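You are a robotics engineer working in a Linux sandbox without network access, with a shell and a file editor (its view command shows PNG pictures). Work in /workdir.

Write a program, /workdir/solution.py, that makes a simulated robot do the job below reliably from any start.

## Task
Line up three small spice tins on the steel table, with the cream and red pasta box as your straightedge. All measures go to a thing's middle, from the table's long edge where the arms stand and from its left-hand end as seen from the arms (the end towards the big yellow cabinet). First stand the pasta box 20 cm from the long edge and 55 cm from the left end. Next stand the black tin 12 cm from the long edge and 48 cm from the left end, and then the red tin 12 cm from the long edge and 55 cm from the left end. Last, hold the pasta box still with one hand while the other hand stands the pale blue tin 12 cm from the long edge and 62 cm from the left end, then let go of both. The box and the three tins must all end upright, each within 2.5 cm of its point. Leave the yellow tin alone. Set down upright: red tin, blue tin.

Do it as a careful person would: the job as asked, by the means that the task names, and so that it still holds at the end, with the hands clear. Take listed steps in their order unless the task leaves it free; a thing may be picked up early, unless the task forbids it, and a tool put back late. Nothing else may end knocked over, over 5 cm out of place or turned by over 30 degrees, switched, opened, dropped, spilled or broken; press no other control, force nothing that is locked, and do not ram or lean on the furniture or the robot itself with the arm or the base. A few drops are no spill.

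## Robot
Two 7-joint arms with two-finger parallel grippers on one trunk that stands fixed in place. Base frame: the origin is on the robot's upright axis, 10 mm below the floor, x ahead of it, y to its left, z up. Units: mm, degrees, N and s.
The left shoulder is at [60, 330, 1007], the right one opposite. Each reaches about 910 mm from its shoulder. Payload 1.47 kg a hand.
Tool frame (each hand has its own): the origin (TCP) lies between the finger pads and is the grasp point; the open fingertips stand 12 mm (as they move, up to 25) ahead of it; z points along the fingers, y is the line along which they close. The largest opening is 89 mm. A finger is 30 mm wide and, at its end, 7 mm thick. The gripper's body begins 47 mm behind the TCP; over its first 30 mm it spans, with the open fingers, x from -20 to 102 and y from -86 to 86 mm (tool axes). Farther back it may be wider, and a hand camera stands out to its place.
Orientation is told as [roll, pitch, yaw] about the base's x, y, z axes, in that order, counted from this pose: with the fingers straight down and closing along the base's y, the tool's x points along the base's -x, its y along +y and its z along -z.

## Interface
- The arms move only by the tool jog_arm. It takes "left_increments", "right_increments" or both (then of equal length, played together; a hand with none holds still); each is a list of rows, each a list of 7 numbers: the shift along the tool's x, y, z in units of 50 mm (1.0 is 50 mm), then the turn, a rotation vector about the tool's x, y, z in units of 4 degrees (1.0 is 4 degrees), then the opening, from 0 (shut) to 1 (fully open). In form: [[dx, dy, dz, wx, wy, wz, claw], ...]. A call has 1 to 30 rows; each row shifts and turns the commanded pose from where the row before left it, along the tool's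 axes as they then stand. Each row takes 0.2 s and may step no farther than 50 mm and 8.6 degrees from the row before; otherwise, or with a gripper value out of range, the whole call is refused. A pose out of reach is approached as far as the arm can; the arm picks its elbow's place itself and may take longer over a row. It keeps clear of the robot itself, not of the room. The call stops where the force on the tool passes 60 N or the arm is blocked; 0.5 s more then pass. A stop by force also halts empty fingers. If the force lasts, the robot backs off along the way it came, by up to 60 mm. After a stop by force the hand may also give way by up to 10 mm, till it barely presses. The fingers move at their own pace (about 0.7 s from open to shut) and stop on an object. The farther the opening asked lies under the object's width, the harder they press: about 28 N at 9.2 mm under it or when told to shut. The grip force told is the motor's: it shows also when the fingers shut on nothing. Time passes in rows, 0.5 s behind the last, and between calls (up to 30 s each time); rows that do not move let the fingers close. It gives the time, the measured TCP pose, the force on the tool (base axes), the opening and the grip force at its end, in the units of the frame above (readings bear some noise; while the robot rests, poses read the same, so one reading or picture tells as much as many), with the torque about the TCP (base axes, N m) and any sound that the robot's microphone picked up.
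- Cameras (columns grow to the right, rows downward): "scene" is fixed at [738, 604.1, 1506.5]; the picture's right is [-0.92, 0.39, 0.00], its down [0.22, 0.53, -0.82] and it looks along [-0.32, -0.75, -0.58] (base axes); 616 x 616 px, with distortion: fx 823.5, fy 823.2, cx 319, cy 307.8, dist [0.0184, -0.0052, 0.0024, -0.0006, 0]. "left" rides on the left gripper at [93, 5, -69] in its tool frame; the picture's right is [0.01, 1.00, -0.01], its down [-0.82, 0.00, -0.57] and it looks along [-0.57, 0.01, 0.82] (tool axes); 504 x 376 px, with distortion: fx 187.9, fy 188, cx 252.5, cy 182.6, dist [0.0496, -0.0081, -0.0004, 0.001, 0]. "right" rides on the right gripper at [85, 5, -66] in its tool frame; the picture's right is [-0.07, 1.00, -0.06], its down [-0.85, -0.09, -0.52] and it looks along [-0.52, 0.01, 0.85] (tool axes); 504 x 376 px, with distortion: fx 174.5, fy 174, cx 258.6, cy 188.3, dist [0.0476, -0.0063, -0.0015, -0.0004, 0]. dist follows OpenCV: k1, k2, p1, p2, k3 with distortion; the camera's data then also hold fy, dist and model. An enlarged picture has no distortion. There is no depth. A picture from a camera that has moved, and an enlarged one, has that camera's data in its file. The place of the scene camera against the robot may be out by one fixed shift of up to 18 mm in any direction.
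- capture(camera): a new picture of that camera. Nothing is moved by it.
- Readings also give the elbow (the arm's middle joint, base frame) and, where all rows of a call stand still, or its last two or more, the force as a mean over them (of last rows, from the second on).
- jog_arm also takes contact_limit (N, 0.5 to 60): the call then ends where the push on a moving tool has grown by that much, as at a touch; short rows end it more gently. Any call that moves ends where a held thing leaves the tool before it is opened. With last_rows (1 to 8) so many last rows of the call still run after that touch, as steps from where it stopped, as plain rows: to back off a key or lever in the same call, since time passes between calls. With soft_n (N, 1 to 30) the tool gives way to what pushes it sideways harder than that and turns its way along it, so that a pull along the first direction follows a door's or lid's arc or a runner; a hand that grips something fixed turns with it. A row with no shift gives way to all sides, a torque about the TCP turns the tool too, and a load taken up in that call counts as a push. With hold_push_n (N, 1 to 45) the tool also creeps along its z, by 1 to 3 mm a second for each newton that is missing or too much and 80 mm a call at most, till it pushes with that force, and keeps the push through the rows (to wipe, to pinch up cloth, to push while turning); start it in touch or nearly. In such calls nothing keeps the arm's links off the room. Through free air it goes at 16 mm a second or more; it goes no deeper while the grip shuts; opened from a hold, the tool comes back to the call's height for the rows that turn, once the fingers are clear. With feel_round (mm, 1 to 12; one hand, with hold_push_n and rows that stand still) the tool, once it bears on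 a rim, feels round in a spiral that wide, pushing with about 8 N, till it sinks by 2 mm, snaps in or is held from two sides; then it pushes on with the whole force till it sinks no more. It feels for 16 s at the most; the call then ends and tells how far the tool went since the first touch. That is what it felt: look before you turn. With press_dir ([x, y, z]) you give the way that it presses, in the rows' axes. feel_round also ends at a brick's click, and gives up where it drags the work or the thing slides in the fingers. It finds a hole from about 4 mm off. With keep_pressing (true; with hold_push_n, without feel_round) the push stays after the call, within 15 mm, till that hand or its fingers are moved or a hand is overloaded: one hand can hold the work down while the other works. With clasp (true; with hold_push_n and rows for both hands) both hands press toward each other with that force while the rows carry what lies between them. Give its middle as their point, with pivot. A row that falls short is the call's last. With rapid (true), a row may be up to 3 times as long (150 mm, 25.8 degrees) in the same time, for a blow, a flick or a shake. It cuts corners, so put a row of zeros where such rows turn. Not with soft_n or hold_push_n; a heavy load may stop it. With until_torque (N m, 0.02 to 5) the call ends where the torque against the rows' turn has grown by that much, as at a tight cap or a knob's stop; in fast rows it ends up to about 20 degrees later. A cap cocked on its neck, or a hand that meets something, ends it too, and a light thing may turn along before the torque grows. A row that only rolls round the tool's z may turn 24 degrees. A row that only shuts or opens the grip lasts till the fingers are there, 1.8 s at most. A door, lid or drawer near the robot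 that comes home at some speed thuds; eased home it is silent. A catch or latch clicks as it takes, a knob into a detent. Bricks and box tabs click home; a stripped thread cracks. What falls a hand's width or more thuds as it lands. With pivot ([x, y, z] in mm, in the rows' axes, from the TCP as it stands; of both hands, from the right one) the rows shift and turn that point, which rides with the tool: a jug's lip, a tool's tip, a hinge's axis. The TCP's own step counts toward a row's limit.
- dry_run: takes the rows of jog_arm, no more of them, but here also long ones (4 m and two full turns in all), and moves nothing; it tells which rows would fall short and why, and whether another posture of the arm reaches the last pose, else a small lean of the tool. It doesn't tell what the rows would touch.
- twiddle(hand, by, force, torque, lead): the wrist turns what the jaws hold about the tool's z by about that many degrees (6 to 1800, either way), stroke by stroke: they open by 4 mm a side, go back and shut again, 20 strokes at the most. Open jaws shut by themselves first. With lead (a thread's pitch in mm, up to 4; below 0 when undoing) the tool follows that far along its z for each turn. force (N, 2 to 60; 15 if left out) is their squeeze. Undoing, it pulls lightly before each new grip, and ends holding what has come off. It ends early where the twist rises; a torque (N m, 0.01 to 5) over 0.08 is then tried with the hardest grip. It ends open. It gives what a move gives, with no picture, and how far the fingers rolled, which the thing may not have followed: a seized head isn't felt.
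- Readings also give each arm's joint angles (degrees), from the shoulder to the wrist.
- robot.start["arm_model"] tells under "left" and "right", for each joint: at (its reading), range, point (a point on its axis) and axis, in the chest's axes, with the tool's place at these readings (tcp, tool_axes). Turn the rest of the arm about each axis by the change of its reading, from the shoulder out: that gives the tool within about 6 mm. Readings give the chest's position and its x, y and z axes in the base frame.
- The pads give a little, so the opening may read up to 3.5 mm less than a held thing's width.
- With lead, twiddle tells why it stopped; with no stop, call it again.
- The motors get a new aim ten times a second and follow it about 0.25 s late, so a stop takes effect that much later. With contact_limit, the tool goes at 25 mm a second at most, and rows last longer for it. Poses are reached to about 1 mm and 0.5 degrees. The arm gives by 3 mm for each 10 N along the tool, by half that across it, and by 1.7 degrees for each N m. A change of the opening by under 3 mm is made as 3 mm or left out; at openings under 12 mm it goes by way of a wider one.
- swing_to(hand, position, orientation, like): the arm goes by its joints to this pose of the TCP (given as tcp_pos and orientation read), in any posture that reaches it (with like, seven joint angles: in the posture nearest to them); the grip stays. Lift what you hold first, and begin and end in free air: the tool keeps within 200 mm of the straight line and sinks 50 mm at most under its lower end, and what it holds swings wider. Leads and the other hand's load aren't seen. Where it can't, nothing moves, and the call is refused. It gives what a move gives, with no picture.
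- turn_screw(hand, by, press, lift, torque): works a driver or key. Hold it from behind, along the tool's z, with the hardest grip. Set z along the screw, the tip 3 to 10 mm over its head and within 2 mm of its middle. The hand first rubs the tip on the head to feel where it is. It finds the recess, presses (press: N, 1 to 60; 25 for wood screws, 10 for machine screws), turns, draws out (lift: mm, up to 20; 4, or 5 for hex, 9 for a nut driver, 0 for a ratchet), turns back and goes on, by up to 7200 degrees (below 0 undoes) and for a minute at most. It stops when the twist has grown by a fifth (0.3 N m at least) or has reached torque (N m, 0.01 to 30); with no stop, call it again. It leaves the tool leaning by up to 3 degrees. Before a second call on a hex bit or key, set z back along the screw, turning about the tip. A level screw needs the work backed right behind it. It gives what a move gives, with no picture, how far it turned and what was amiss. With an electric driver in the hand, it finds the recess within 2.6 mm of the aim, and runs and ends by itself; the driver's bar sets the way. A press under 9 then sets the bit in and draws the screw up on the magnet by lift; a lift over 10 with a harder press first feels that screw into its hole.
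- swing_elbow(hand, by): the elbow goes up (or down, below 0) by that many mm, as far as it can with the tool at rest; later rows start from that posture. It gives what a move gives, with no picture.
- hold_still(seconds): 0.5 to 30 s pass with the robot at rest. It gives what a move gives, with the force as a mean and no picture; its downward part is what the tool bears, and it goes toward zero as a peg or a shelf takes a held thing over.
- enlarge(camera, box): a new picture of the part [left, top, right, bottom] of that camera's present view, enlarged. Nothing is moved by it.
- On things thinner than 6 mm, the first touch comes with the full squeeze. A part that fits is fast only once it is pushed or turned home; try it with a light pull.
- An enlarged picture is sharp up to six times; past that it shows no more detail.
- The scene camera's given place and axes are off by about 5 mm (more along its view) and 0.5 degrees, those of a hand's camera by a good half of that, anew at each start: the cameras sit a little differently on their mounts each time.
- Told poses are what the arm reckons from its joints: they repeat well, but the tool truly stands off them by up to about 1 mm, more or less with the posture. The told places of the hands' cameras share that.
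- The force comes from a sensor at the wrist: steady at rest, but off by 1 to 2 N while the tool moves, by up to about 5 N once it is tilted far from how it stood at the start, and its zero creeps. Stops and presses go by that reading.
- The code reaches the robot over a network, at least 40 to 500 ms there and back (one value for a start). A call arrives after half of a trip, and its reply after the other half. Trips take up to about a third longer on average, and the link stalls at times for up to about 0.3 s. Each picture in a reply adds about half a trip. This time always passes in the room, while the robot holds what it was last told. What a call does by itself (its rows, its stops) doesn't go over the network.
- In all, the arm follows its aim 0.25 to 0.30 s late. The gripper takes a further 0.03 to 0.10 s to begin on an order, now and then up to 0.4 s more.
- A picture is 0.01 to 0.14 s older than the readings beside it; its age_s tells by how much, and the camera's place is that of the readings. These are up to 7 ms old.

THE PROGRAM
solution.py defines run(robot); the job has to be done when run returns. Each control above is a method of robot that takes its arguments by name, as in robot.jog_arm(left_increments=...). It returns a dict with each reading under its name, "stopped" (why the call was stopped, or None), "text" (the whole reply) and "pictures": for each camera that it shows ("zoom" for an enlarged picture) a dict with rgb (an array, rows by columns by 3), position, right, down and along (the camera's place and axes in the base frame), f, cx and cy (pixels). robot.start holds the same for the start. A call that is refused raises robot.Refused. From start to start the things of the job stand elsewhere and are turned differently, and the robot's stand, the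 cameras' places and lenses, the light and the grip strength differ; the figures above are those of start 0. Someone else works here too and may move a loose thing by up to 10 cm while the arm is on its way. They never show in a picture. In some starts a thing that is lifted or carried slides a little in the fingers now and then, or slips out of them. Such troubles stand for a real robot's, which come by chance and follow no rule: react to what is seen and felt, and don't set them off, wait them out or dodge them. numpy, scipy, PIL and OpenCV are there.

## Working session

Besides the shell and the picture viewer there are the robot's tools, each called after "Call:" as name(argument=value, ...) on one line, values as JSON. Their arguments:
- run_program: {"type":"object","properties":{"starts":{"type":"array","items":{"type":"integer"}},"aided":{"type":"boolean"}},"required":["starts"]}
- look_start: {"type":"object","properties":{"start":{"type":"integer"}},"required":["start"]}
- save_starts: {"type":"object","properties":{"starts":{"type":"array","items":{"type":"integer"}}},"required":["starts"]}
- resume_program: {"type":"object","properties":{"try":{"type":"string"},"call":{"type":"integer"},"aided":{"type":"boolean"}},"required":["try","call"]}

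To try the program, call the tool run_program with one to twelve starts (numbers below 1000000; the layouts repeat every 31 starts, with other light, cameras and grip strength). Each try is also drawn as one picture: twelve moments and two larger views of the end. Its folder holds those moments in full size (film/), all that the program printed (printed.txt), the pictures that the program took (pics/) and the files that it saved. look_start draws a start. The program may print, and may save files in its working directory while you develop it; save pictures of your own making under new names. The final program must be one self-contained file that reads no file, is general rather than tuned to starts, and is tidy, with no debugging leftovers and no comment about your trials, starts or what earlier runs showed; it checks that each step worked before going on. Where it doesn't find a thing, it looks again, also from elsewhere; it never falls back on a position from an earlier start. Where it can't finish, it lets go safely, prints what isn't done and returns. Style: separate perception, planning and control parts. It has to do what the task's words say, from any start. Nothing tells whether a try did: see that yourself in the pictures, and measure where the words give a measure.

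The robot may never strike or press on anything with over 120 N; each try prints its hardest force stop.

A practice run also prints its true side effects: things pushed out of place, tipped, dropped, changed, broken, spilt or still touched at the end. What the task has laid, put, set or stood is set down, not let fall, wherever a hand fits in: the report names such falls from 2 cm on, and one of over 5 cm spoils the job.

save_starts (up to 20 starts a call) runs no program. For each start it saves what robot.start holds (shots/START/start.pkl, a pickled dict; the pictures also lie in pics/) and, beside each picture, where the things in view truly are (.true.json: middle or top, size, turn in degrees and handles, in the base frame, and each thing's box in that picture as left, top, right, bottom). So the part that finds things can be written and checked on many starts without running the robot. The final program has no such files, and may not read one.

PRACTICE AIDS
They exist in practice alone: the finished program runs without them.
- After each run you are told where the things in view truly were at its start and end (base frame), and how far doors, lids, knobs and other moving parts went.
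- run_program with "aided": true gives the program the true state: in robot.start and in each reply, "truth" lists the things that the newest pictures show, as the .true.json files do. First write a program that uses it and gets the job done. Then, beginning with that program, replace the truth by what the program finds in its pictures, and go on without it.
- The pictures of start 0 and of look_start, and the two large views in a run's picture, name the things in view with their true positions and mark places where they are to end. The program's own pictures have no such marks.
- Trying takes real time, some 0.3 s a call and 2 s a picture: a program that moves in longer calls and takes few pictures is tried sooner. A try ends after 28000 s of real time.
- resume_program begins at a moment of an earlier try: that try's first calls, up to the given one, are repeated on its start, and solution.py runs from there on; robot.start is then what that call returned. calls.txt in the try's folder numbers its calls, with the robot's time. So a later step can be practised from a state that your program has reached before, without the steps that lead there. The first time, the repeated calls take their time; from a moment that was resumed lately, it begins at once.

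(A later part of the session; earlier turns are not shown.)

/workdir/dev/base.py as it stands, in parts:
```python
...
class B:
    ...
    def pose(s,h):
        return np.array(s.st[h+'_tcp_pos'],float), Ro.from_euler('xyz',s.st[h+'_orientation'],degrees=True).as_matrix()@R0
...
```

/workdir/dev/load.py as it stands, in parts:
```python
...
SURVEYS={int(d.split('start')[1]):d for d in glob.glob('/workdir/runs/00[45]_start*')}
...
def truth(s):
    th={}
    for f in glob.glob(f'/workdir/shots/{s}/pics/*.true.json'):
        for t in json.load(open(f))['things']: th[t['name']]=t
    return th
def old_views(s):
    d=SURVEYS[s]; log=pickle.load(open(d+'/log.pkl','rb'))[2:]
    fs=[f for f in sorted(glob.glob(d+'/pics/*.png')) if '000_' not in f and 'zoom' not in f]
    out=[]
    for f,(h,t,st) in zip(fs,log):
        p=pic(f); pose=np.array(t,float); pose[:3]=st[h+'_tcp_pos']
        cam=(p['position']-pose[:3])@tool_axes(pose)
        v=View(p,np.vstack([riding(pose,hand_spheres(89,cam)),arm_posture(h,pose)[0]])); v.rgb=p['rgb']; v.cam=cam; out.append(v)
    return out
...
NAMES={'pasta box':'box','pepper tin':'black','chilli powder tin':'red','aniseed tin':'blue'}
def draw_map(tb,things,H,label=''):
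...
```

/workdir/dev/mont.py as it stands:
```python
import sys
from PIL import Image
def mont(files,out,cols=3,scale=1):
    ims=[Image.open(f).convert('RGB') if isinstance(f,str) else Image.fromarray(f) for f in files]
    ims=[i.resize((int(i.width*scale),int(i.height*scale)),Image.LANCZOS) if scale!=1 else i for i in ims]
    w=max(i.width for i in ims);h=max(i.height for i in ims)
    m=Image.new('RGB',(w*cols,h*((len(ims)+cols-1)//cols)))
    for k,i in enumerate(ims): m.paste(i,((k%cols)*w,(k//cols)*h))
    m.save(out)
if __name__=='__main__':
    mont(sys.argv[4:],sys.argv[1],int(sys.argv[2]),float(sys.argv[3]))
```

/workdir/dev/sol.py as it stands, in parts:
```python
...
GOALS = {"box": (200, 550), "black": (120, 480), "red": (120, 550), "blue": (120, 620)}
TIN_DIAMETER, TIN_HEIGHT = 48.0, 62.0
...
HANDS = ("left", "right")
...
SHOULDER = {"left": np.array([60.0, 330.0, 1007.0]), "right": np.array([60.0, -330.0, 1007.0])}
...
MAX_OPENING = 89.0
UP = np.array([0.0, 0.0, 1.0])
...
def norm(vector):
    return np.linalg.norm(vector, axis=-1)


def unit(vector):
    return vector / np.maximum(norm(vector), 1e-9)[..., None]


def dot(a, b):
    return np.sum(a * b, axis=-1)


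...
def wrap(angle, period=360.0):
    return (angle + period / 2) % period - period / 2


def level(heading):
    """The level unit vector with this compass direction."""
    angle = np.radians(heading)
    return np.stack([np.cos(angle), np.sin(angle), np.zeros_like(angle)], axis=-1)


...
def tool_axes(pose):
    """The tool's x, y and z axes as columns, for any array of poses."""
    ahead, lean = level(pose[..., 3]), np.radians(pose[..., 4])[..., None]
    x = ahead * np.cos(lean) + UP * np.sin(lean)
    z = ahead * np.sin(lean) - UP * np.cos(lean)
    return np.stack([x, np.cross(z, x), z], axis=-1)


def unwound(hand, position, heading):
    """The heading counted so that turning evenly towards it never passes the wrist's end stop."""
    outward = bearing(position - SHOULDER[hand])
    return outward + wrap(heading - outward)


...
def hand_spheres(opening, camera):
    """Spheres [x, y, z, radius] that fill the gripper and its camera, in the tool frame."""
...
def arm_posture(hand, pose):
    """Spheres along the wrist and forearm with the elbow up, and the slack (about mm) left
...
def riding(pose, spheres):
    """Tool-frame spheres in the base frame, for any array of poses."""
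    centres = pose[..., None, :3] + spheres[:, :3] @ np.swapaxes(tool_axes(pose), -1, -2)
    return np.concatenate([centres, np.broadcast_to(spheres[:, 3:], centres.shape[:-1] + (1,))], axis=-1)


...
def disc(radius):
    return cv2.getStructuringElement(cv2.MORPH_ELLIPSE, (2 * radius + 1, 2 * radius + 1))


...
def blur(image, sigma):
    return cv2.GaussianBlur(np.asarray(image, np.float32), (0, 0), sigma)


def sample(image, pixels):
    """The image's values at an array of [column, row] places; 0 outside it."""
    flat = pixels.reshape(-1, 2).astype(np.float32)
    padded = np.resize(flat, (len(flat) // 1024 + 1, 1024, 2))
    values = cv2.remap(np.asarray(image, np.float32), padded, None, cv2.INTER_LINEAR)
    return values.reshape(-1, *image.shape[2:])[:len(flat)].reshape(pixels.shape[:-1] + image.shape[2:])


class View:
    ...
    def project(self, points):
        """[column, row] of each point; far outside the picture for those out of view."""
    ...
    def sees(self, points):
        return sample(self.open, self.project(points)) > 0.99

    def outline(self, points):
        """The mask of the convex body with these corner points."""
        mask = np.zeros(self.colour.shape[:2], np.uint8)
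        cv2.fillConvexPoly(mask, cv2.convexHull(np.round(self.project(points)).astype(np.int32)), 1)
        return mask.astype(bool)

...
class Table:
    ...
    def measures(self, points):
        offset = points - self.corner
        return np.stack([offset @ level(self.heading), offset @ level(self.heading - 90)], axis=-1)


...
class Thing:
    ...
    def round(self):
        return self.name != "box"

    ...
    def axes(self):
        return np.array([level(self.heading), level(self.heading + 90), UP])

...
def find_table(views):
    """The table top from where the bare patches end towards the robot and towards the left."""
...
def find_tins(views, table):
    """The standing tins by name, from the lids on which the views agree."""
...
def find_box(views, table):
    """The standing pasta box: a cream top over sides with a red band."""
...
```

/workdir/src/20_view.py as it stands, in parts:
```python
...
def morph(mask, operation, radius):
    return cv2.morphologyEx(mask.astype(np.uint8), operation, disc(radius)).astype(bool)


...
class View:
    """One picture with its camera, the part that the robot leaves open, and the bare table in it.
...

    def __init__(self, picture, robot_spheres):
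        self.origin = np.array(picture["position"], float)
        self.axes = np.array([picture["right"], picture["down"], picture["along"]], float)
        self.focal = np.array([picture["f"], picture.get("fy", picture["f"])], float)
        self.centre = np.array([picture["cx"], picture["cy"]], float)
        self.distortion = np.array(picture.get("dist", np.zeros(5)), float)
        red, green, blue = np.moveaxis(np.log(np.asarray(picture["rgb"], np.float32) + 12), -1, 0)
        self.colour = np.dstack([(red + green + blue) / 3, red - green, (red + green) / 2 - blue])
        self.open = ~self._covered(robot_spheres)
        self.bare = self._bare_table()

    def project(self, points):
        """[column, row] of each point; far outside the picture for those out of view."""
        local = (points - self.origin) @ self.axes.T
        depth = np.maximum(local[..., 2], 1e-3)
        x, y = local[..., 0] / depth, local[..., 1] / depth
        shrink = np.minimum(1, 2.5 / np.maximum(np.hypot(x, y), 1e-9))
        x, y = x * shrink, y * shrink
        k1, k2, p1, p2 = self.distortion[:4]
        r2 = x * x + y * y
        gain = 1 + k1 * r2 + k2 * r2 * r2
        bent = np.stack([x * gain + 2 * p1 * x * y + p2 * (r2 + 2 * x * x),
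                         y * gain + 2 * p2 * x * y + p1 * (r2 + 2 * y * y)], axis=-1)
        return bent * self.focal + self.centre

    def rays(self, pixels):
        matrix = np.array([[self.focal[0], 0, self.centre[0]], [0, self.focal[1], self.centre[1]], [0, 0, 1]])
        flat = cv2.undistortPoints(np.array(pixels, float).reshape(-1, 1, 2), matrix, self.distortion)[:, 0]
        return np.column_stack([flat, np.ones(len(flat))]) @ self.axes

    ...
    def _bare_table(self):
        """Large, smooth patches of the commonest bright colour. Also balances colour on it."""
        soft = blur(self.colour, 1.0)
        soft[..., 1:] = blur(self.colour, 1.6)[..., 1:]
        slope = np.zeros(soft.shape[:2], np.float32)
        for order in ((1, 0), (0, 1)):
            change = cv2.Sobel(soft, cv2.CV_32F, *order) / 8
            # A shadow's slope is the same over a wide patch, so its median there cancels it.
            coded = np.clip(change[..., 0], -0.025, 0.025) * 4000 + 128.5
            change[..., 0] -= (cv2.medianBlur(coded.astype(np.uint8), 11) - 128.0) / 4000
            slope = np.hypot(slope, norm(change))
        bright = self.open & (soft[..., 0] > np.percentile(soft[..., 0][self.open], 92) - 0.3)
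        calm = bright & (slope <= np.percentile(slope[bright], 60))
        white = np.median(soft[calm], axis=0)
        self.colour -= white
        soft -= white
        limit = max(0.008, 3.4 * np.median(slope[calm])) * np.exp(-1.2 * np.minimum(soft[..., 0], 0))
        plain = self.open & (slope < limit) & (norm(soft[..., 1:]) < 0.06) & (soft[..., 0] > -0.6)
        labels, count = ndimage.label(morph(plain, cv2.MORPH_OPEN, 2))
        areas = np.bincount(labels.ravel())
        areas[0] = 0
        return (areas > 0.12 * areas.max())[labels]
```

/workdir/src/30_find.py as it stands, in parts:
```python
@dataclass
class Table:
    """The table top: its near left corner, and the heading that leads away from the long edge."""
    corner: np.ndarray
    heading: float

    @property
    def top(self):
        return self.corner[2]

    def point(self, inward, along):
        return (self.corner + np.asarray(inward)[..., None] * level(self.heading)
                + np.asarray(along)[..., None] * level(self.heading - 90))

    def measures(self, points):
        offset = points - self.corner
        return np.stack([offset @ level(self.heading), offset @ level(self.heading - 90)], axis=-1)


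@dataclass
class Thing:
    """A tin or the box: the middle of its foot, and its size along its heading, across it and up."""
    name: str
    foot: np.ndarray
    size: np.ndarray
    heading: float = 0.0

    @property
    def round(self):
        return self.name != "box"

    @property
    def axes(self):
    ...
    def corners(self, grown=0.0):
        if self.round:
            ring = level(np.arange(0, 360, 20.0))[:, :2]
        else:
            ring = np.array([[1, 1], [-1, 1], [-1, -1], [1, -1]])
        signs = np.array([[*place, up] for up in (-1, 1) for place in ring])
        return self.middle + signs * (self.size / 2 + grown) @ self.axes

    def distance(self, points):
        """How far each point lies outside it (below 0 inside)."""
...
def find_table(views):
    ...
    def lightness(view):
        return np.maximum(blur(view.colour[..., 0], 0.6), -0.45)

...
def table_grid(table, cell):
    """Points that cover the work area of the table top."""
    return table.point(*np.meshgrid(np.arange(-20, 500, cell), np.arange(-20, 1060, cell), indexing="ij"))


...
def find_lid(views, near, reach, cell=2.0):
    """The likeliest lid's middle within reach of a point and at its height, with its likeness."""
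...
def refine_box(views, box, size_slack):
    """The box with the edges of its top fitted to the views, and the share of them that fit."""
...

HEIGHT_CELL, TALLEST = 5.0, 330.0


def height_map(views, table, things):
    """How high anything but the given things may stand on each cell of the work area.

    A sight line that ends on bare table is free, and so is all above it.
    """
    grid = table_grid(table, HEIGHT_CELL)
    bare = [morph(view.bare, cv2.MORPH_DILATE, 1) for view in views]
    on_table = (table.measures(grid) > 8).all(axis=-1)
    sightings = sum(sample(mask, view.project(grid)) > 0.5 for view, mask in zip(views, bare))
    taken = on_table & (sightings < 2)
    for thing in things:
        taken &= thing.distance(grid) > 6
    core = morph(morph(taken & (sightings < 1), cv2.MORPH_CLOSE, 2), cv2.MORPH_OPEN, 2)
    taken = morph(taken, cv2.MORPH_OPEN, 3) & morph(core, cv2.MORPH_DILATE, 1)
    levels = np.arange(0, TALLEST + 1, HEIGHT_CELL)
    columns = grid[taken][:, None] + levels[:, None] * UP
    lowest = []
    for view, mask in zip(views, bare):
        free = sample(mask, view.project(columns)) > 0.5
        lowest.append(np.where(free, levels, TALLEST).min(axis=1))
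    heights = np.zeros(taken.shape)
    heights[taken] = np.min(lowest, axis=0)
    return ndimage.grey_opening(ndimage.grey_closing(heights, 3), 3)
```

View /workdir/dev/v.png

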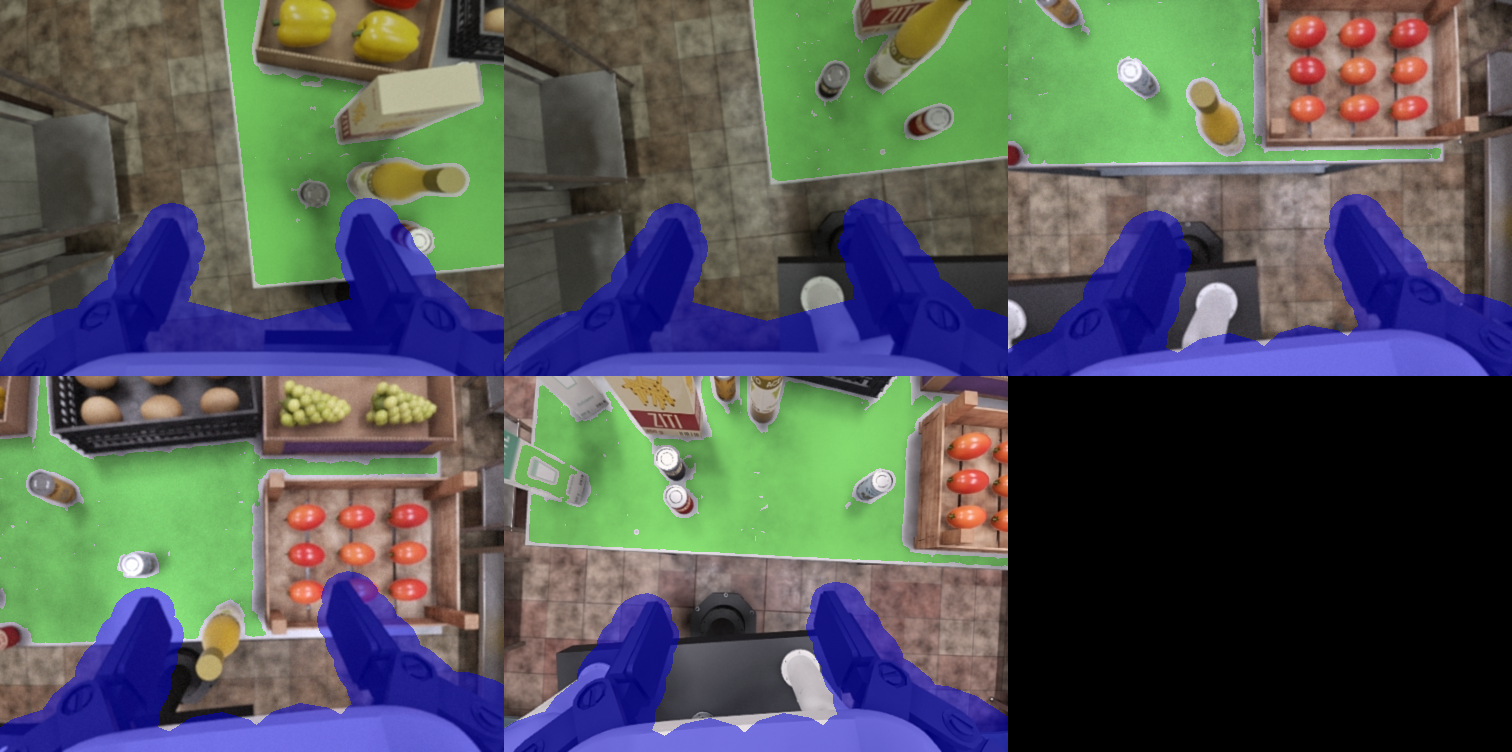

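```bash
cd /workdir && python3 - <<'E'
s=open('src/20_view.py').read()
s=s.replace("shrink = np.minimum(1, 2.5 /","shrink = np.minimum(1, 20 /").replace("        r2 = x * x + y * y\n","        r2 = np.minimum(x * x + y * y, norm(self.centre / self.focal) ** 2)\n")
s=s.replace("""        labels, count = ndimage.label(morph(plain, cv2.MORPH_OPEN, 2))
        areas = np.bincount(labels.ravel())
        areas[0] = 0
        return (areas > 0.12 * areas.max())[labels]
""","""        labels, _ = ndimage.label(morph(~ndimage.binary_opening(~plain, np.ones((2, 2))), cv2.MORPH_ERODE, 4))
        areas = np.bincount(labels.ravel())
        areas[0] = 0
        return ndimage.binary_dilation((areas > 0.08 * areas.max())[labels], iterations=9, mask=plain)
""")
s=s.replace("def __init__(self, picture, robot_spheres):\n","def __init__(self, hand, picture, robot_spheres):\n        self.hand, self.rgb = hand, np.ascontiguousarray(picture[\"rgb\"], np.uint8)\n").replace('np.asarray(picture["rgb"], np.float32) + 12','self.rgb.astype(np.float32) + 12')
s+='''def remounted(view, error):
    """A view's origin and axes with its camera shifted and turned by error, in the camera's own axes."""
    return view.origin + error[:3] @ view.axes, Rotation.from_rotvec(error[3:], degrees=True).as_matrix() @ view.axes


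def mount_errors(views):
    """How each hand's camera sits off its told place, such that sight lines to the same spot meet."""
    sift, matcher = cv2.SIFT_create(contrastThreshold=0.015, enable_precise_upscale=True), cv2.BFMatcher()
    spots = []
    for view in views:
        places, looks = sift.detectAndCompute(cv2.cvtColor(view.rgb, cv2.COLOR_RGB2GRAY), view.open.astype(np.uint8))
        if len(places) > 10:
            spots.append((view, unit(view.rays([place.pt for place in places])) @ view.axes.T, looks))
    pairs = []
    for index, (view_a, rays_a, looks_a) in enumerate(spots):
        for view_b, rays_b, looks_b in spots[:index]:
            same = [best for best, second in matcher.knnMatch(looks_a, looks_b, k=2) if best.distance < 0.75 * second.distance]
            pairs.append((view_a, rays_a[[m.queryIdx for m in same]], view_b, rays_b[[m.trainIdx for m in same]]))
    usual = np.array([3, 3, 3, 0.3, 0.3, 0.3])

    def by_hand(values):
        return dict(zip(HANDS, values.reshape(2, 6) * usual))

    def misses(values, spread):
        errors, gaps = by_hand(values), [values]
        for view_a, rays_a, view_b, rays_b in pairs:
            origin_a, axes_a = remounted(view_a, errors[view_a.hand])
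            origin_b, axes_b = remounted(view_b, errors[view_b.hand])
            plane_a, plane_b = np.cross(origin_b - origin_a, rays_a @ axes_a), np.cross(origin_b - origin_a, rays_b @ axes_b)
            gap = np.degrees(dot(plane_a, rays_b @ axes_b) / (np.hypot(norm(plane_a), norm(plane_b)) + 1)) / spread
            gaps.append(gap / np.sqrt(1 + gap ** 2))
        return np.concatenate(gaps)

    values = np.zeros(12)
    for spread in (1.0, 0.5, 0.25):
        values = optimize.least_squares(misses, values, args=(spread,), max_nfev=15).x
    return by_hand(values)


'''
open('src/20_view.py','w').write(s)
s=open('dev/load.py').read()
s=s.replace("View(p,np","View(h,p,np")
s+='''
def start_views(s):
    d=pickle.load(open(f'/workdir/shots/{s}/start.pkl','rb')); out=[]
    for h in HANDS:
        p=d['pictures'][h]; pose=np.array([*d[h+'_tcp_pos'],180,0.]); cam=(p['position']-pose[:3])@tool_axes(pose)
        out.append(View(h,p,riding(pose,hand_spheres(89,cam))))
    return out
def report(s,tb,T):
    th=truth(s); e=th['sorting table edge']; b=T['box']; tr=th['pasta box']
    print(s,tb.measures(np.array(e['top']))-[130,700],round(tb.top-e['top'][2],1),len(T),*[T[v].foot[:2]-th[k]['centre'][:2] for k,v in NAMES.items()],'size',b.size[:2]-tr['size'][:2],round(b.size[2]+tb.top-tr['foot_top_z'][1],1),round(wrap(b.heading-tr['yaw'],180),1))
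'''
open('dev/load.py','w').write(s)
E
python3 - <<'E'
import sys; sys.path.insert(0,'dev')
from load import *
for s in sorted(SURVEYS):
    vs=old_views(s); t0=time.time(); E=mount_errors(vs+start_views(s)); dt=time.time()-t0
    for v in vs: v.origin,v.axes=remounted(v,E[v.hand])
    tb=find_table(vs);T=find_tins(vs,tb); T['box']=find_box(vs,tb); report(s,tb,T)
print(E,dt)
E
```

```text
0 [-1.4 -0.1] -4.8 5 [1.6 0. ] [-0.9  2.8] [ 1.3 -2.2] [ 0.9 -2.3] size [1.3 0.4] -0.0 -0.3
2 [-0.9 -2.3] -3.0 5 [ 0.2 -2.5] [ 0.1 -1.1] [-1.3 -3. ] [ 0. -3.] size [-0.1 -0.2] -3.0 -0.3
4 [-0.3  0. ] -0.4 5 [-1.7  0.1] [0.1 0.9] [-0.5 -0.1] [1.3 0.2] size [-0.3  0.1] -0.3 -0.1
6 [ 0.1 -3.4] 0.8 5 [ 0.1 -4. ] [-0.2 -2. ] [ 0.6 -3.7] [-1.4 -2.7] size [0.2 1.4] -0.2 -0.3
7 [-0.9 -1.5] -1.8 5 [-0.  -0.9] [-1.7  1.1] [-0.3 -0.4] [ 0.5 -4.4] size [1.5 1.5] -1.8 0.5
9 [ 0.5 -4. ] -0.7 5 [-1.5 -2.8] [-1.6 -0. ] [-1.6 -3. ] [-3.5 -0. ] size [-1.  1.] -1.2 0.1
12 [-1.8 -3.5] 0.5 5 [-0.3 -2.6] [-0.6 -1.6] [ 0.6 -2.7] [ 0.8 -2.9] size [-1.   0.3] -0.2 0.2
13 [ 0.2 -3.9] -0.4 5 [-0.7 -2.6] [-0.5  0.3] [-0.2  0.1] [-0.7 -2.5] size [ 0.  -1.3] -1.0 0.5
14 [-2.7 -1.8] 0.4 5 [-0.5 -0.3] [-0.3  2. ] [-0.4  1.4] [0.4 0. ] size [0.  0.8] 0.0 -0.3
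16 [-3.6 -0.2] -5.2 4 [1.8 0.2] [ 0.6 -1. ] [ 1.8 -0.4] [ 3.2 -0.2] size [ 0.6 -1.2] -6.5 0.0
17 [-0.5 -4.6] 0.2 5 [ 1.  -4.7] [ 1.8 -1.8] [ 0.9 -2.6] [-0.5 -1.8] size [-1.7 -0. ] -2.5 -0.3
18 [-0.4 -2.4] 0.8 5 [-0.5  1.1] [-0.   1.8] [-0.1 -0.6] [0.2 0.9] size [1.6 1.7] -1.1 -0.2
19 [-0.8 -1.6] -2.6 5 [-0.5 -0.5] [-1.1  2.2] [-0.2  0.9] [-1.  -0.5] size [ 0.3 -0. ] -2.9 0.5
{'left': array([ 0.2, -0.5, -0.3,  0. ,  0.2, -0.1]), 'right': array([ 2.2,  0.9,  0.5, -0.1,  0. , -0.2])} 2.2344093322753906
```

```bash
cd /workdir && python3 - <<'E'
s=open('src/30_find.py').read()
s=s.replace("return np.maximum(blur(view.colour[..., 0], 0.6), -0.45)","return blur(np.exp(view.colour[..., 0]), 0.6)")
s=s[:s.index("def height_map")]+'''def height_map(views, table, things):
    """How high anything but the given things may stand on each cell of the work area.

    A sight line that ends on bare table is free, and so is all above it. Two views have to agree.
    """
    grid = table_grid(table, HEIGHT_CELL)
    bare = [morph(view.bare, cv2.MORPH_DILATE, 1) for view in views]
    clear = covered = 0
    for view, mask in zip(views, bare):
        strange = view.open & ~mask
        for thing in things:
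            strange &= ~view.outline(thing.corners(grown=8))
        pixels = view.project(grid)
        clear = clear + (sample(mask, pixels) > 0.5)
        covered = covered + (sample(strange, pixels) > 0.5)
    on_table = (table.measures(grid) > 8).all(axis=-1)
    taken = on_table & (covered > 1.5 * clear)
    taken = morph(morph(morph(taken, cv2.MORPH_OPEN, 1), cv2.MORPH_CLOSE, 2), cv2.MORPH_OPEN, 3)
    unseen = on_table & (covered + clear == 0)
    for thing in things:
        taken &= thing.distance(grid) > 6
        unseen &= thing.distance(grid) > 25
    taken |= morph(unseen, cv2.MORPH_OPEN, 3)
    levels = np.arange(0, TALLEST + 1, HEIGHT_CELL)
    columns = grid[taken][:, None] + levels[:, None] * UP
    lowest = [np.where(sample(mask, view.project(columns)) > 0.5, levels, TALLEST).min(axis=1)
              for view, mask in zip(views, bare)]
    heights = np.zeros(taken.shape)
    heights[taken] = np.maximum(np.sort(lowest, axis=0)[1], TIN_HEIGHT)
    return ndimage.grey_opening(ndimage.grey_closing(heights, 3), 3)


'''
open('src/30_find.py','w').write(s)
E
python3 - <<'E'
import sys; sys.path.insert(0,'dev')
from load import *
ims=[];W={}
for s in sorted(SURVEYS):
    vs=old_views(s); E=mount_errors(vs+start_views(s))
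    for v in vs: v.origin,v.axes=remounted(v,E[v.hand])
    tb=find_table(vs);T=find_tins(vs,tb); T['box']=find_box(vs,tb); H=height_map(vs,tb,T.values())
    e=truth(s)['sorting table edge'];print(s,tb.measures(np.array(e['top']))-[130,700],round(tb.top-e['top'][2],1),end='; ')
    ims.append(draw_map(tb,T.values(),H,s)); W[s]=(tb,T,H,{'left':vs[0].cam,'right':vs[1].cam})
mont(ims[:12],'dev/v.png',3); pickle.dump(W,open('dev/worlds.pkl','wb'))
E
```

```text
0 [-0.8  0.8] -2.3; 2 [-0.3 -2.6] -2.0; 4 [ 0.7 -0.2] 0.6; 6 [ 0.7 -3.4] 0.9; 7 [ 0.3 -1.2] -1.3; 9 [ 0.6 -3.9] 0.6; 12 [-0.8 -3.3] 1.3; 13 [ 0.8 -3.7] 1.3; 14 [-1.6 -1.6] 1.4; 16 [-3.  -0.1] -4.2; 17 [-0.2 -3.6] 0.8; 18 [-0.2 -2.6] 2.3; 19 [-0.1 -1.2] -1.3; 
```

View /workdir/dev/v.png

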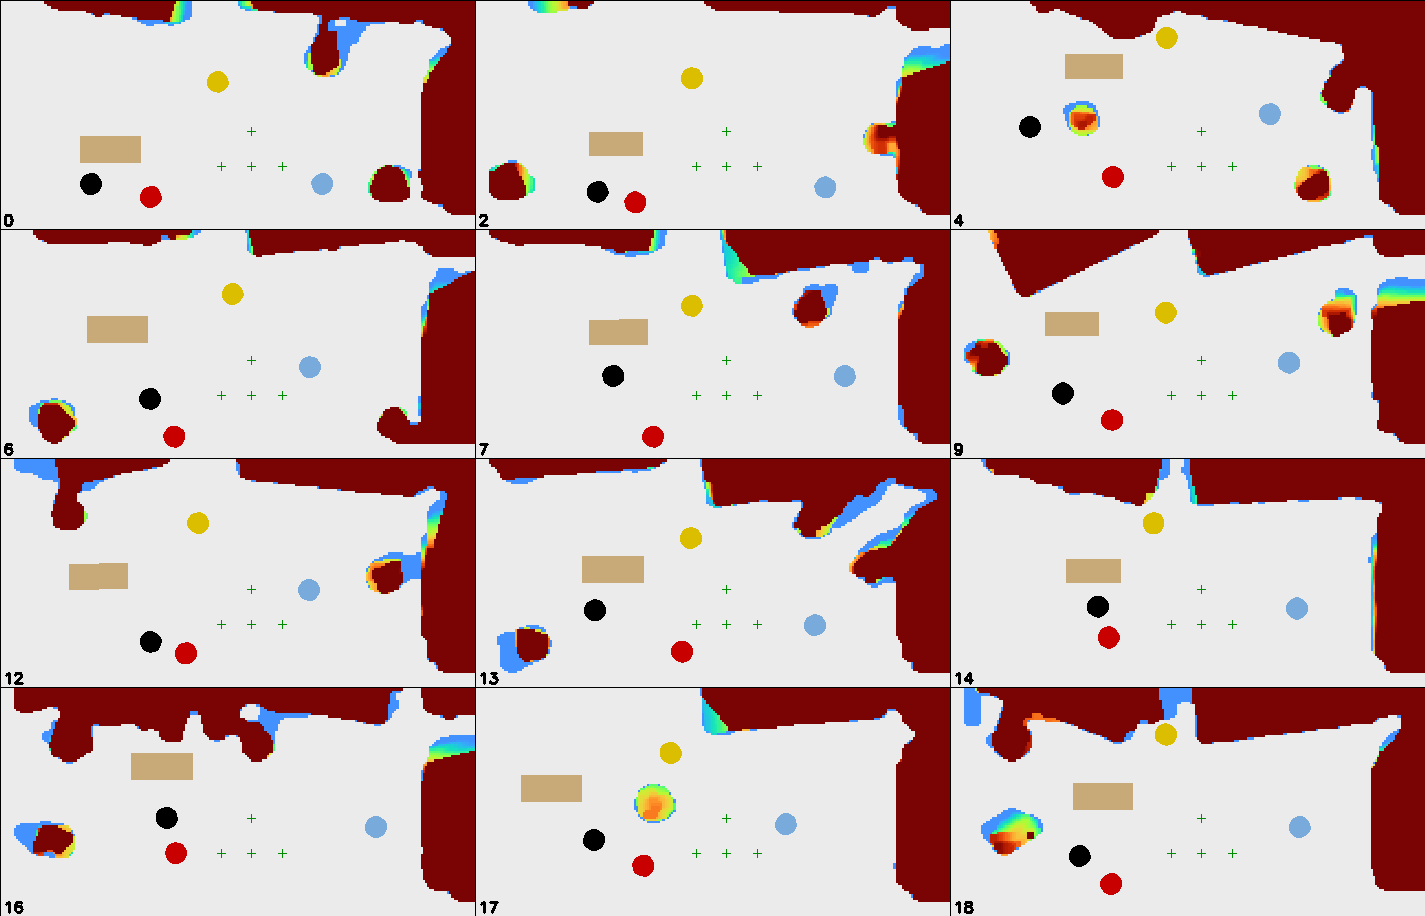

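```bash
cd /workdir && python3 - <<'E'
s=open('src/30_find.py').read()
s=s.replace('''def height_map(views, table, things):''','''def may_be_surface(views, points):
    """False for points that the views show in clearly different colours, as they do with empty air."""
    colours = np.ma.array([sample(view.colour, view.project(points)) for view in views])
    colours[~np.array([view.sees(points) for view in views])] = np.ma.masked
    usual = np.ma.median(colours, axis=0)
    allowed = np.array([0.2, 0.09, 0.09]) + 0.25 * np.abs(usual)
    second_worst, worst = np.sort((np.abs(colours - usual) / allowed).filled(0).max(axis=-1), axis=0)[-2:]
    count = colours[..., 0].count(axis=0)
    return np.where(count >= 5, second_worst, worst) < 1


def height_map(views, table, things):''')
s=s.replace('''    heights = np.zeros(taken.shape)
    heights[taken] = np.maximum(np.sort(lowest, axis=0)[1], TIN_HEIGHT)
    return ndimage.grey_opening(ndimage.grey_closing(heights, 3), 3)
''','''    heights = np.zeros(taken.shape)
    heights[taken] = np.maximum(np.sort(lowest, axis=0)[1], TIN_HEIGHT)
    surface = np.zeros(taken.shape + levels.shape, bool)
    surface[taken] = may_be_surface(views, columns) & (levels <= heights[taken][:, None])
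    tops = (ndimage.binary_opening(surface, np.ones((3, 3, 1))) * levels).max(axis=-1)
    heights = np.minimum(heights, np.maximum(cv2.dilate(tops, disc(9)) + HEIGHT_CELL, THIN_RIM_HEIGHT))
    return ndimage.grey_opening(ndimage.grey_closing(heights, 3), 3)
''').replace("HEIGHT_CELL, TALLEST = 5.0, 330.0","HEIGHT_CELL, TALLEST = 5.0, 330.0\nTHIN_RIM_HEIGHT = 150.0  # up to here a crate may have rims too thin to be made out")
s=s.replace("Two views have to agree.\n","Two views have to agree.\n    What is left is cut down to the highest point nearby that may be a surface.\n")
s+='''@dataclass
class Scene:
    """All that is known of the table top."""
    table: Table
    things: dict
    heights: np.ndarray

    def goal(self, name):
        """The thing as it is to stand in the end; the box runs along the table's edge."""
        return replace(self.things[name], foot=self.table.point(*GOALS[name]), heading=self.table.heading + 90)


def understand(views, table):
    things = find_tins(views, table)
    box = find_box(views, table)
    if box:
        things["box"] = box
    return Scene(table, things, height_map(views, table, things.values()))


def confirm(view, thing):
    """The thing as a close view shows it, or None if it is not about where it is expected."""
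    if thing.round:
        lid, likeness = find_lid([view], thing.foot + TIN_HEIGHT * UP, reach=16, cell=1.0)
        print("DBG confirm", thing.name, np.round(lid - thing.foot, 1), round(likeness, 2))
        return replace(thing, foot=lid - TIN_HEIGHT * UP) if likeness > 0.3 else None
    box, share = refine_box([view], thing, 0.5)
    print("DBG confirm box", np.round(box.foot - thing.foot, 1), np.round(box.size - thing.size, 1), round(box.heading - thing.heading, 1), round(share, 2))
    return replace(box, size=thing.size) if share > 0.6 else None


'''
open('src/30_find.py','w').write(s)
E
cat > src/40_plan.py <<'E'
# =====================================================================================
# Planning
# =====================================================================================

LEAST_GAP, LEAST_SLACK = 2.5, 4.0
CARRY_HEIGHT = 30.0
PAD_MIDDLE = 4.0  # ahead of the TCP


class Space:
    """Distances to all that stands on the table but one thing, and to the other arm."""
    CELL, BORDER, FAR = HEIGHT_CELL, 24, 110.0

    def __init__(self, scene, without, spheres):
        self.table = scene.table
        heights = np.pad(scene.heights, self.BORDER)
        self.first = np.append(self.table.measures(table_grid(self.table, self.CELL)[0, 0]) - self.BORDER * self.CELL, 0)
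        levels = np.arange(0, TALLEST + 2 * self.FAR, self.CELL)
        solid = levels < heights[..., None]
        self.field = np.minimum(ndimage.distance_transform_edt(~solid, self.CELL) - self.CELL / 2, self.FAR)
        inward, along = self.first[:2, None, None] + np.indices(heights.shape) * self.CELL
        points = self.table.point(inward, along)[:, :, None] + levels[:, None] * UP
        for thing in scene.things.values():
            if thing.name != without:
                part = self._around(thing.middle, norm(thing.size) / 2)
                self.field[part] = np.minimum(self.field[part], thing.distance(points[part]))
        for sphere in spheres:
            part = self._around(sphere[:3], sphere[3])
            self.field[part] = np.minimum(self.field[part], norm(points[part] - sphere[:3]) - sphere[3] - 15)

    def _cells(self, points):
        places = np.concatenate([self.table.measures(points), points[..., 2:] - self.table.top], axis=-1)
        return (places - self.first) / self.CELL

    def _around(self, point, radius):
        half = (radius + self.FAR) / self.CELL
        return tuple(slice(max(int(cell - half), 0), max(int(cell + half) + 1, 0)) for cell in self._cells(point))

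    def gap(self, spheres):
        """The least gap between each set of spheres and the obstacles."""
        cells = np.moveaxis(self._cells(spheres[..., :3]), -1, 0)
        return (ndimage.map_coordinates(self.field, cells, order=1, cval=self.FAR) - spheres[..., 3]).min(axis=-1)


@dataclass
class Grasp:
    """A hand's pose round a thing, the pose clear above it, and the opening between the two."""
    pose: np.ndarray
    above: np.ndarray
    opening: float


@dataclass
class Transfer:
    """How one hand takes a thing, carries it along a path and stands it down."""
    hand: str
    pick: Grasp
    path: np.ndarray
    place: Grasp
    goal: Thing


def fill(thing):
    """Spheres that fill a thing, from its foot and in its own axes."""
    radius = thing.size[1] / 2
    reach = thing.size / 2 - radius + (0 if thing.round else 6)
    lengthwise = np.linspace(-reach[0], reach[0], 1 if thing.round else 4)
    upward = np.linspace(radius - 10, thing.size[2] - radius + 10, 3 if thing.round else 6)
    return np.array([[x, 0, z, radius + 2] for x in lengthwise for z in upward])


def grips(thing):
    """Ways to hold a thing: rows of [lean, the pads' offset from its middle towards the hand, their height, cost]."""
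    length, _, height = thing.size
    if thing.round:
        return np.array([[lean, 0, 0.65 * height, abs(lean - 20) / 40] for lean in range(-25, 66, 5)])
    return np.array([[lean, offset, height - depth, (offset / 22) ** 2 + (max(30 - depth, 0) / 9) ** 2 + abs(lean) / 60]
                     for lean in (-15, *range(0, 91, 6))
                     for offset in np.linspace(0, length / 2 - 18, 5) for depth in (16, 22, 30, 38, 55, 75)])


def load_spheres(thing, grip):
    """The spheres of a held thing in the tool frame."""
    lean, offset, height, _ = grip
    spheres = fill(thing)
    spheres[:, :3] = (spheres[:, :3] + [offset, 0, -height]) @ tool_axes(np.array([0, 0, 0, 0, lean])) + [0, 0, PAD_MIDDLE]
    return spheres


def shifted(pose, shift):
    return pose + np.concatenate([shift, np.zeros(np.shape(shift)[:-1] + (2,))], axis=-1)


def travel(knots):
    """The length of each leg of a path, with turns counted by how far they swing the hand."""
    return norm(np.diff(knots, axis=-2) * [1, 1, 1, 2.5, 2.5])


def resampled(knots, parts):
    """The poses at these parts (0 to 1) of a path's length."""
    marks = np.append(0, np.cumsum(travel(knots) + 1e-6))
    return np.stack([np.interp(parts * marks[-1], marks, values) for values in np.transpose(knots)], axis=-1)


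class Planner:
    """Grasps and paths of one hand in a space."""

    def __init__(self, hand, camera, space):
        self.hand, self.camera, self.space = hand, camera, space

    def rate(self, poses, opening, load=None, beside=None):
        """For each pose its margin (below 0 it is ruled out) and a cost for coming close to anything."""
        arm, slack = arm_posture(self.hand, poses)
        spheres = np.concatenate([riding(poses, hand_spheres(opening, self.camera)), arm], axis=-2)
        over_table = (spheres[..., 2] - spheres[..., 3]).min(axis=-1) - self.space.table.top
        gap = np.minimum(self.space.gap(spheres), 3 * (over_table - 6))
        if load is not None:
            gap = np.minimum(gap, self.space.gap(riding(poses, load)))
        if beside is not None:
            gap = np.minimum(gap, (beside.distance(spheres[..., :3]) - spheres[..., 3]).min(axis=-1))
        cost = 12 * np.exp(-np.maximum(gap, -5) / 7) + 6 * np.exp(-np.maximum(slack, -5) / 10)
        return np.minimum(gap - LEAST_GAP, slack - LEAST_SLACK), cost

    def grasp(self, thing, grip, opening, skews=(0,), moving=True):
        """The best grasp of a standing thing with this grip, and its cost.

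        A skewed grasp reaches farther; the box turns in line with the fingers as they shut.
        """
        lean, offset, height, _ = grip
        if thing.round:
            sides, skews = np.arange(0, 360, 7.5), (0,)
        else:
            sides = thing.heading + np.array([0, 180])
        side, skew, slant = (values.ravel() for values in np.meshgrid(sides, skews, (0, np.sin(np.radians(lean)))))
        pads = thing.foot - offset * level(side) + height * UP
        poses = np.column_stack([pads, unwound(self.hand, pads, side + skew), np.full(len(side), lean)])
        poses = shifted(poses, -PAD_MIDDLE * tool_axes(poses)[..., 2])
        way_out = (min(thing.size[2] - height, 40) + 42) * (UP - slant[:, None] * level(side))
        way = shifted(poses[:, None], np.linspace(0, 1, 6)[:, None] * way_out[:, None])
        margin, cost = self.rate(way, opening)
        margin, cost = margin.min(axis=1), cost.max(axis=1) + (skew / 9) ** 2 + 0.3 * np.abs(slant)
        fingers = riding(way, hand_spheres(opening + 3, self.camera))
        own_gap = (thing.distance(fingers[..., :3]) - fingers[..., 3]).min(axis=(1, 2))
        margin, cost = np.minimum(margin, own_gap - 4), cost + (0 if thing.round else 8 * np.exp(-np.abs(own_gap) / 4))
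        if moving:
            load_gap = self.space.gap(riding(poses, load_spheres(thing, grip)))
            lifted = self.rate(shifted(poses, CARRY_HEIGHT * UP), thing.size[1])[0]
            margin = np.minimum.reduce([margin, lifted, np.where(skew == 0, 1, load_gap - LEAST_GAP)])
        cost = np.where(margin > 0, cost, np.inf)
        best = cost.argmin()
        return Grasp(way[best, 0], way[best, -1], opening), cost[best]

    def path(self, start, end, opening, load=None, beside=None):
        """Knots of a clear path, or None. A load stays upright and as low as the way allows.

        Random detours are rated, and the best ones are varied further in ever smaller steps.
        """
        random = np.random.default_rng(0)
        straight = np.linspace(start, end, 6)
        inner = np.array([0, 1, 1, 1, 1, 0])[:, None]
        ends = min(self.rate(np.array([start, end]), opening, load, beside)[0].min(), 0)

        def costs(paths):
            legs = travel(paths)
            poses = np.array([resampled(knots, np.linspace(0, 1, 40)[1:-1]) for knots in paths])
            margin, cost = self.rate(poses, opening, load, beside)
            if load is not None:
                cost += (poses[..., 2] - min(start[2], end[2])) / 40
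            return legs.sum(axis=1) * (1 + cost.mean(axis=1)) + 300 * np.maximum(ends - margin, 0).sum(axis=1)

        best = np.array([straight + inner * [0, 0, rise, 0, 0] for rise in (0, 40, 80, 150, 220, 290)])
        for spread in (130, 100, 70, 50, 35, 25, 15, 10):
            noise = random.normal(size=(260, 6, 5)) * 0.6 + random.normal(size=(260, 1, 5)) * 0.8
            noise *= spread * inner * [1, 1, 0.6, 0.25, 0.15 * (load is None)] * random.uniform(0.3, 1, (260, 1, 1))
            paths = np.concatenate([best, best[random.integers(len(best), size=260)] + noise])
            paths[..., 2] = np.maximum(paths[..., 2], min(start[2], end[2]))
            best = paths[np.argsort(costs(paths))[:8]]
        for knots in best:
            if self.rate(resampled(knots, np.linspace(0, 1, 200)), opening, load, beside)[0].min() > ends - 0.5:
                return knots
        return None


def pick_openings(thing):
    return (MAX_OPENING, thing.size[1] + 20)


def release_opening(thing):
    return thing.size[1] + (8 if thing.round else 22)


def grasp_pairs(planners, thing, goal):
    """Grasps at the thing's place and at its goal that share a hand and a grip, the best first."""
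    pairs = []
    for planner in planners:
        for grip in grips(thing):
            place, place_cost = planner.grasp(goal, grip, release_opening(thing))
            for narrowed, opening in enumerate(pick_openings(thing) if place_cost < np.inf else ()):
                pick, pick_cost = planner.grasp(thing, grip, opening, skews=np.arange(-24, 25, 3))
                if pick_cost < np.inf:
                    pairs.append((grip[3] + pick_cost + place_cost + narrowed, planner, grip, pick, place))
    return sorted(pairs, key=lambda pair: pair[0])


def plan_transfer(planners, thing, goal):
    for cost, planner, grip, pick, place in grasp_pairs(planners, thing, goal)[:12:2]:
        path = planner.path(shifted(pick.pose, CARRY_HEIGHT * UP), shifted(place.pose, CARRY_HEIGHT * UP),
                            thing.size[1], load_spheres(thing, grip))
        print("DBG plan", thing.name, planner.hand, round(cost, 1), np.round(grip), np.round(pick.pose), pick.opening, np.round(place.pose), path is not None and np.round(path[:, 2].max() - pick.pose[2]))
        if path is not None:
            return Transfer(planner.hand, pick, path, place, goal)
    return None


def plan_holds(planner, box):
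    """Grasps in which a hand can hold the box where it stands, the best first."""
    holds = []
    for grip in grips(box):
        grasp, cost = planner.grasp(box, grip, MAX_OPENING, moving=False)
        if cost < np.inf:
            nearer = norm(box.foot - SHOULDER[planner.hand]) - norm(grasp.pose[:3] - SHOULDER[planner.hand])
            holds.append((cost + 0.2 * grip[3] - nearer / 15 + abs(grip[0] - 50) / 30, grasp))
    return [grasp for _, grasp in sorted(holds, key=lambda hold: hold[0])]


E
python3 - <<'E'
import sys; sys.path.insert(0,'dev')
from load import *
ims=[];W={}
for s in sorted(SURVEYS):
    vs=old_views(s); E=mount_errors(vs+start_views(s))
    for v in vs: v.origin,v.axes=remounted(v,E[v.hand])
    t0=time.time();tb=find_table(vs);sc=understand(vs,tb)
    ims.append(draw_map(tb,sc.things.values(),sc.heights,s)); W[s]=(sc,{'left':vs[0].cam,'right':vs[1].cam})
print(time.time()-t0)
mont(ims[:12],'dev/v.png',3); pickle.dump(W,open('dev/worlds.pkl','wb'))
for h,L in(('left',[(380, 140, 25, 35), (600, 60, -10, 30), (735, 240, -20, 40), (600, 470, -50, 30), (400, 470, -35, 38)]),('right',[(400, -480, 35, 38), (600, -520, 50, 30), (735, -300, 15, 40), (640, -110, 30, 33), (380, -140, -20, 35)])):
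    print(arm_posture(h,np.array([[a,b,1275,c,d] for a,b,c,d in L],float))[1])
E
cat > dev/plantest.py <<'E'
import sys; sys.path.insert(0,'/workdir/dev')
from load import *
W=pickle.load(open('/workdir/dev/worlds.pkl','rb'))
for s in (map(int,sys.argv[2:]) if sys.argv[2:] else W):
    sc,cams=W[s]; print('==',s)
    for n in sys.argv[1].split(','):
        t0=time.time(); sp=Space(sc,n,[]); t1=time.time()
        tr=plan_transfer([Planner(h,cams[h],sp) for h in HANDS],sc.things[n],sc.goal(n))
        if tr is None: print('   FAIL',n)
        sc.things[n]=sc.goal(n)
print(t1-t0,time.time()-t1)
E
python3 dev/plantest.py box
```

```text
1.7414135932922363
[133.2  36.4  26.9   5.5 139.4]
[135.3 -12.7  30.8  41.9 141.4]
== 0
DBG plan box left 5.1 [ 78.  37. 142.   4.] [ 621.  209. 1051.  -93.   78.] 89.0 [ 645. -114. 1051.  -93.   78.] 30.0
== 2
DBG plan box right 4.3 [ 30.  11. 156.   2.] [ 618.  143. 1057.   82.   30.] 89.0 [ 638. -110. 1057.   88.   30.] 30.0
== 4
DBG plan box left 17.5 [ 48.  36. 175.   6.] [ 776.  236. 1080.  -67.   48.] 89.0 [ 651.  -21. 1080.  -85.   48.] 89.0
== 6
DBG plan box left 12.8 [ 90.  51. 124.   7.] [ 780.  240. 1028.  -81.   90.] 89.0 [ 693.  -60. 1028.  -93.   90.] 272.0
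== 7
DBG plan box right 6.2 [ 84.  36. 117.   4.] [ 761.   68. 1012.   78.   84.] 89.0 [ 673. -170. 1012.   84.   84.] 30.0
== 9
DBG plan box right 5.2 [ 66.  32. 144.   3.] [ 684.  109. 1046.   90.   66.] 89.0 [ 602. -187. 1046.   90.   66.] 30.0
== 12
DBG plan box left 5.3 [ 36.   0. 171.   1.] [ 646.  256. 1068.  -84.   36.] 89.0 [ 636.  -94. 1068.  -87.   36.] 30.0
== 13
DBG plan box right 7.5 [ 48.  38. 178.   5.] [ 699.   50. 1082.   82.   48.] 89.0 [ 647. -208. 1082.   88.   48.] 30.0
== 14
DBG plan box left 4.1 [ 90.  22. 149.   2.] [ 684.  182. 1047.  -90.   90.] 89.0 [ 640.  -64. 1047.  -90.   90.] 30.0
== 16
DBG plan box right 19.5 [ 90.  38. 171.   5.] [ 767.  -53. 1073.   60.   90.] 89.0 [ 630. -243. 1073.   84.   90.] 30.0
== 17
DBG plan box right 7.8 [ 48.  38. 177.   5.] [ 700.  136. 1076.   77.   48.] 89.0 [ 583. -252. 1076.   83.   48.] 33.0
== 18
DBG plan box right 5.1 [ 78.  37. 115.   4.] [ 728.    4. 1023.   87.   78.] 89.0 [ 667. -218. 1023.   87.   78.] 30.0
== 19
DBG plan box right 4.3 [ 90.  22. 146.   2.] [ 736.   82. 1035.   84.   90.] 89.0 [ 674. -196. 1035.   84.   90.] 30.0
0.3403482437133789 4.2461042404174805
```

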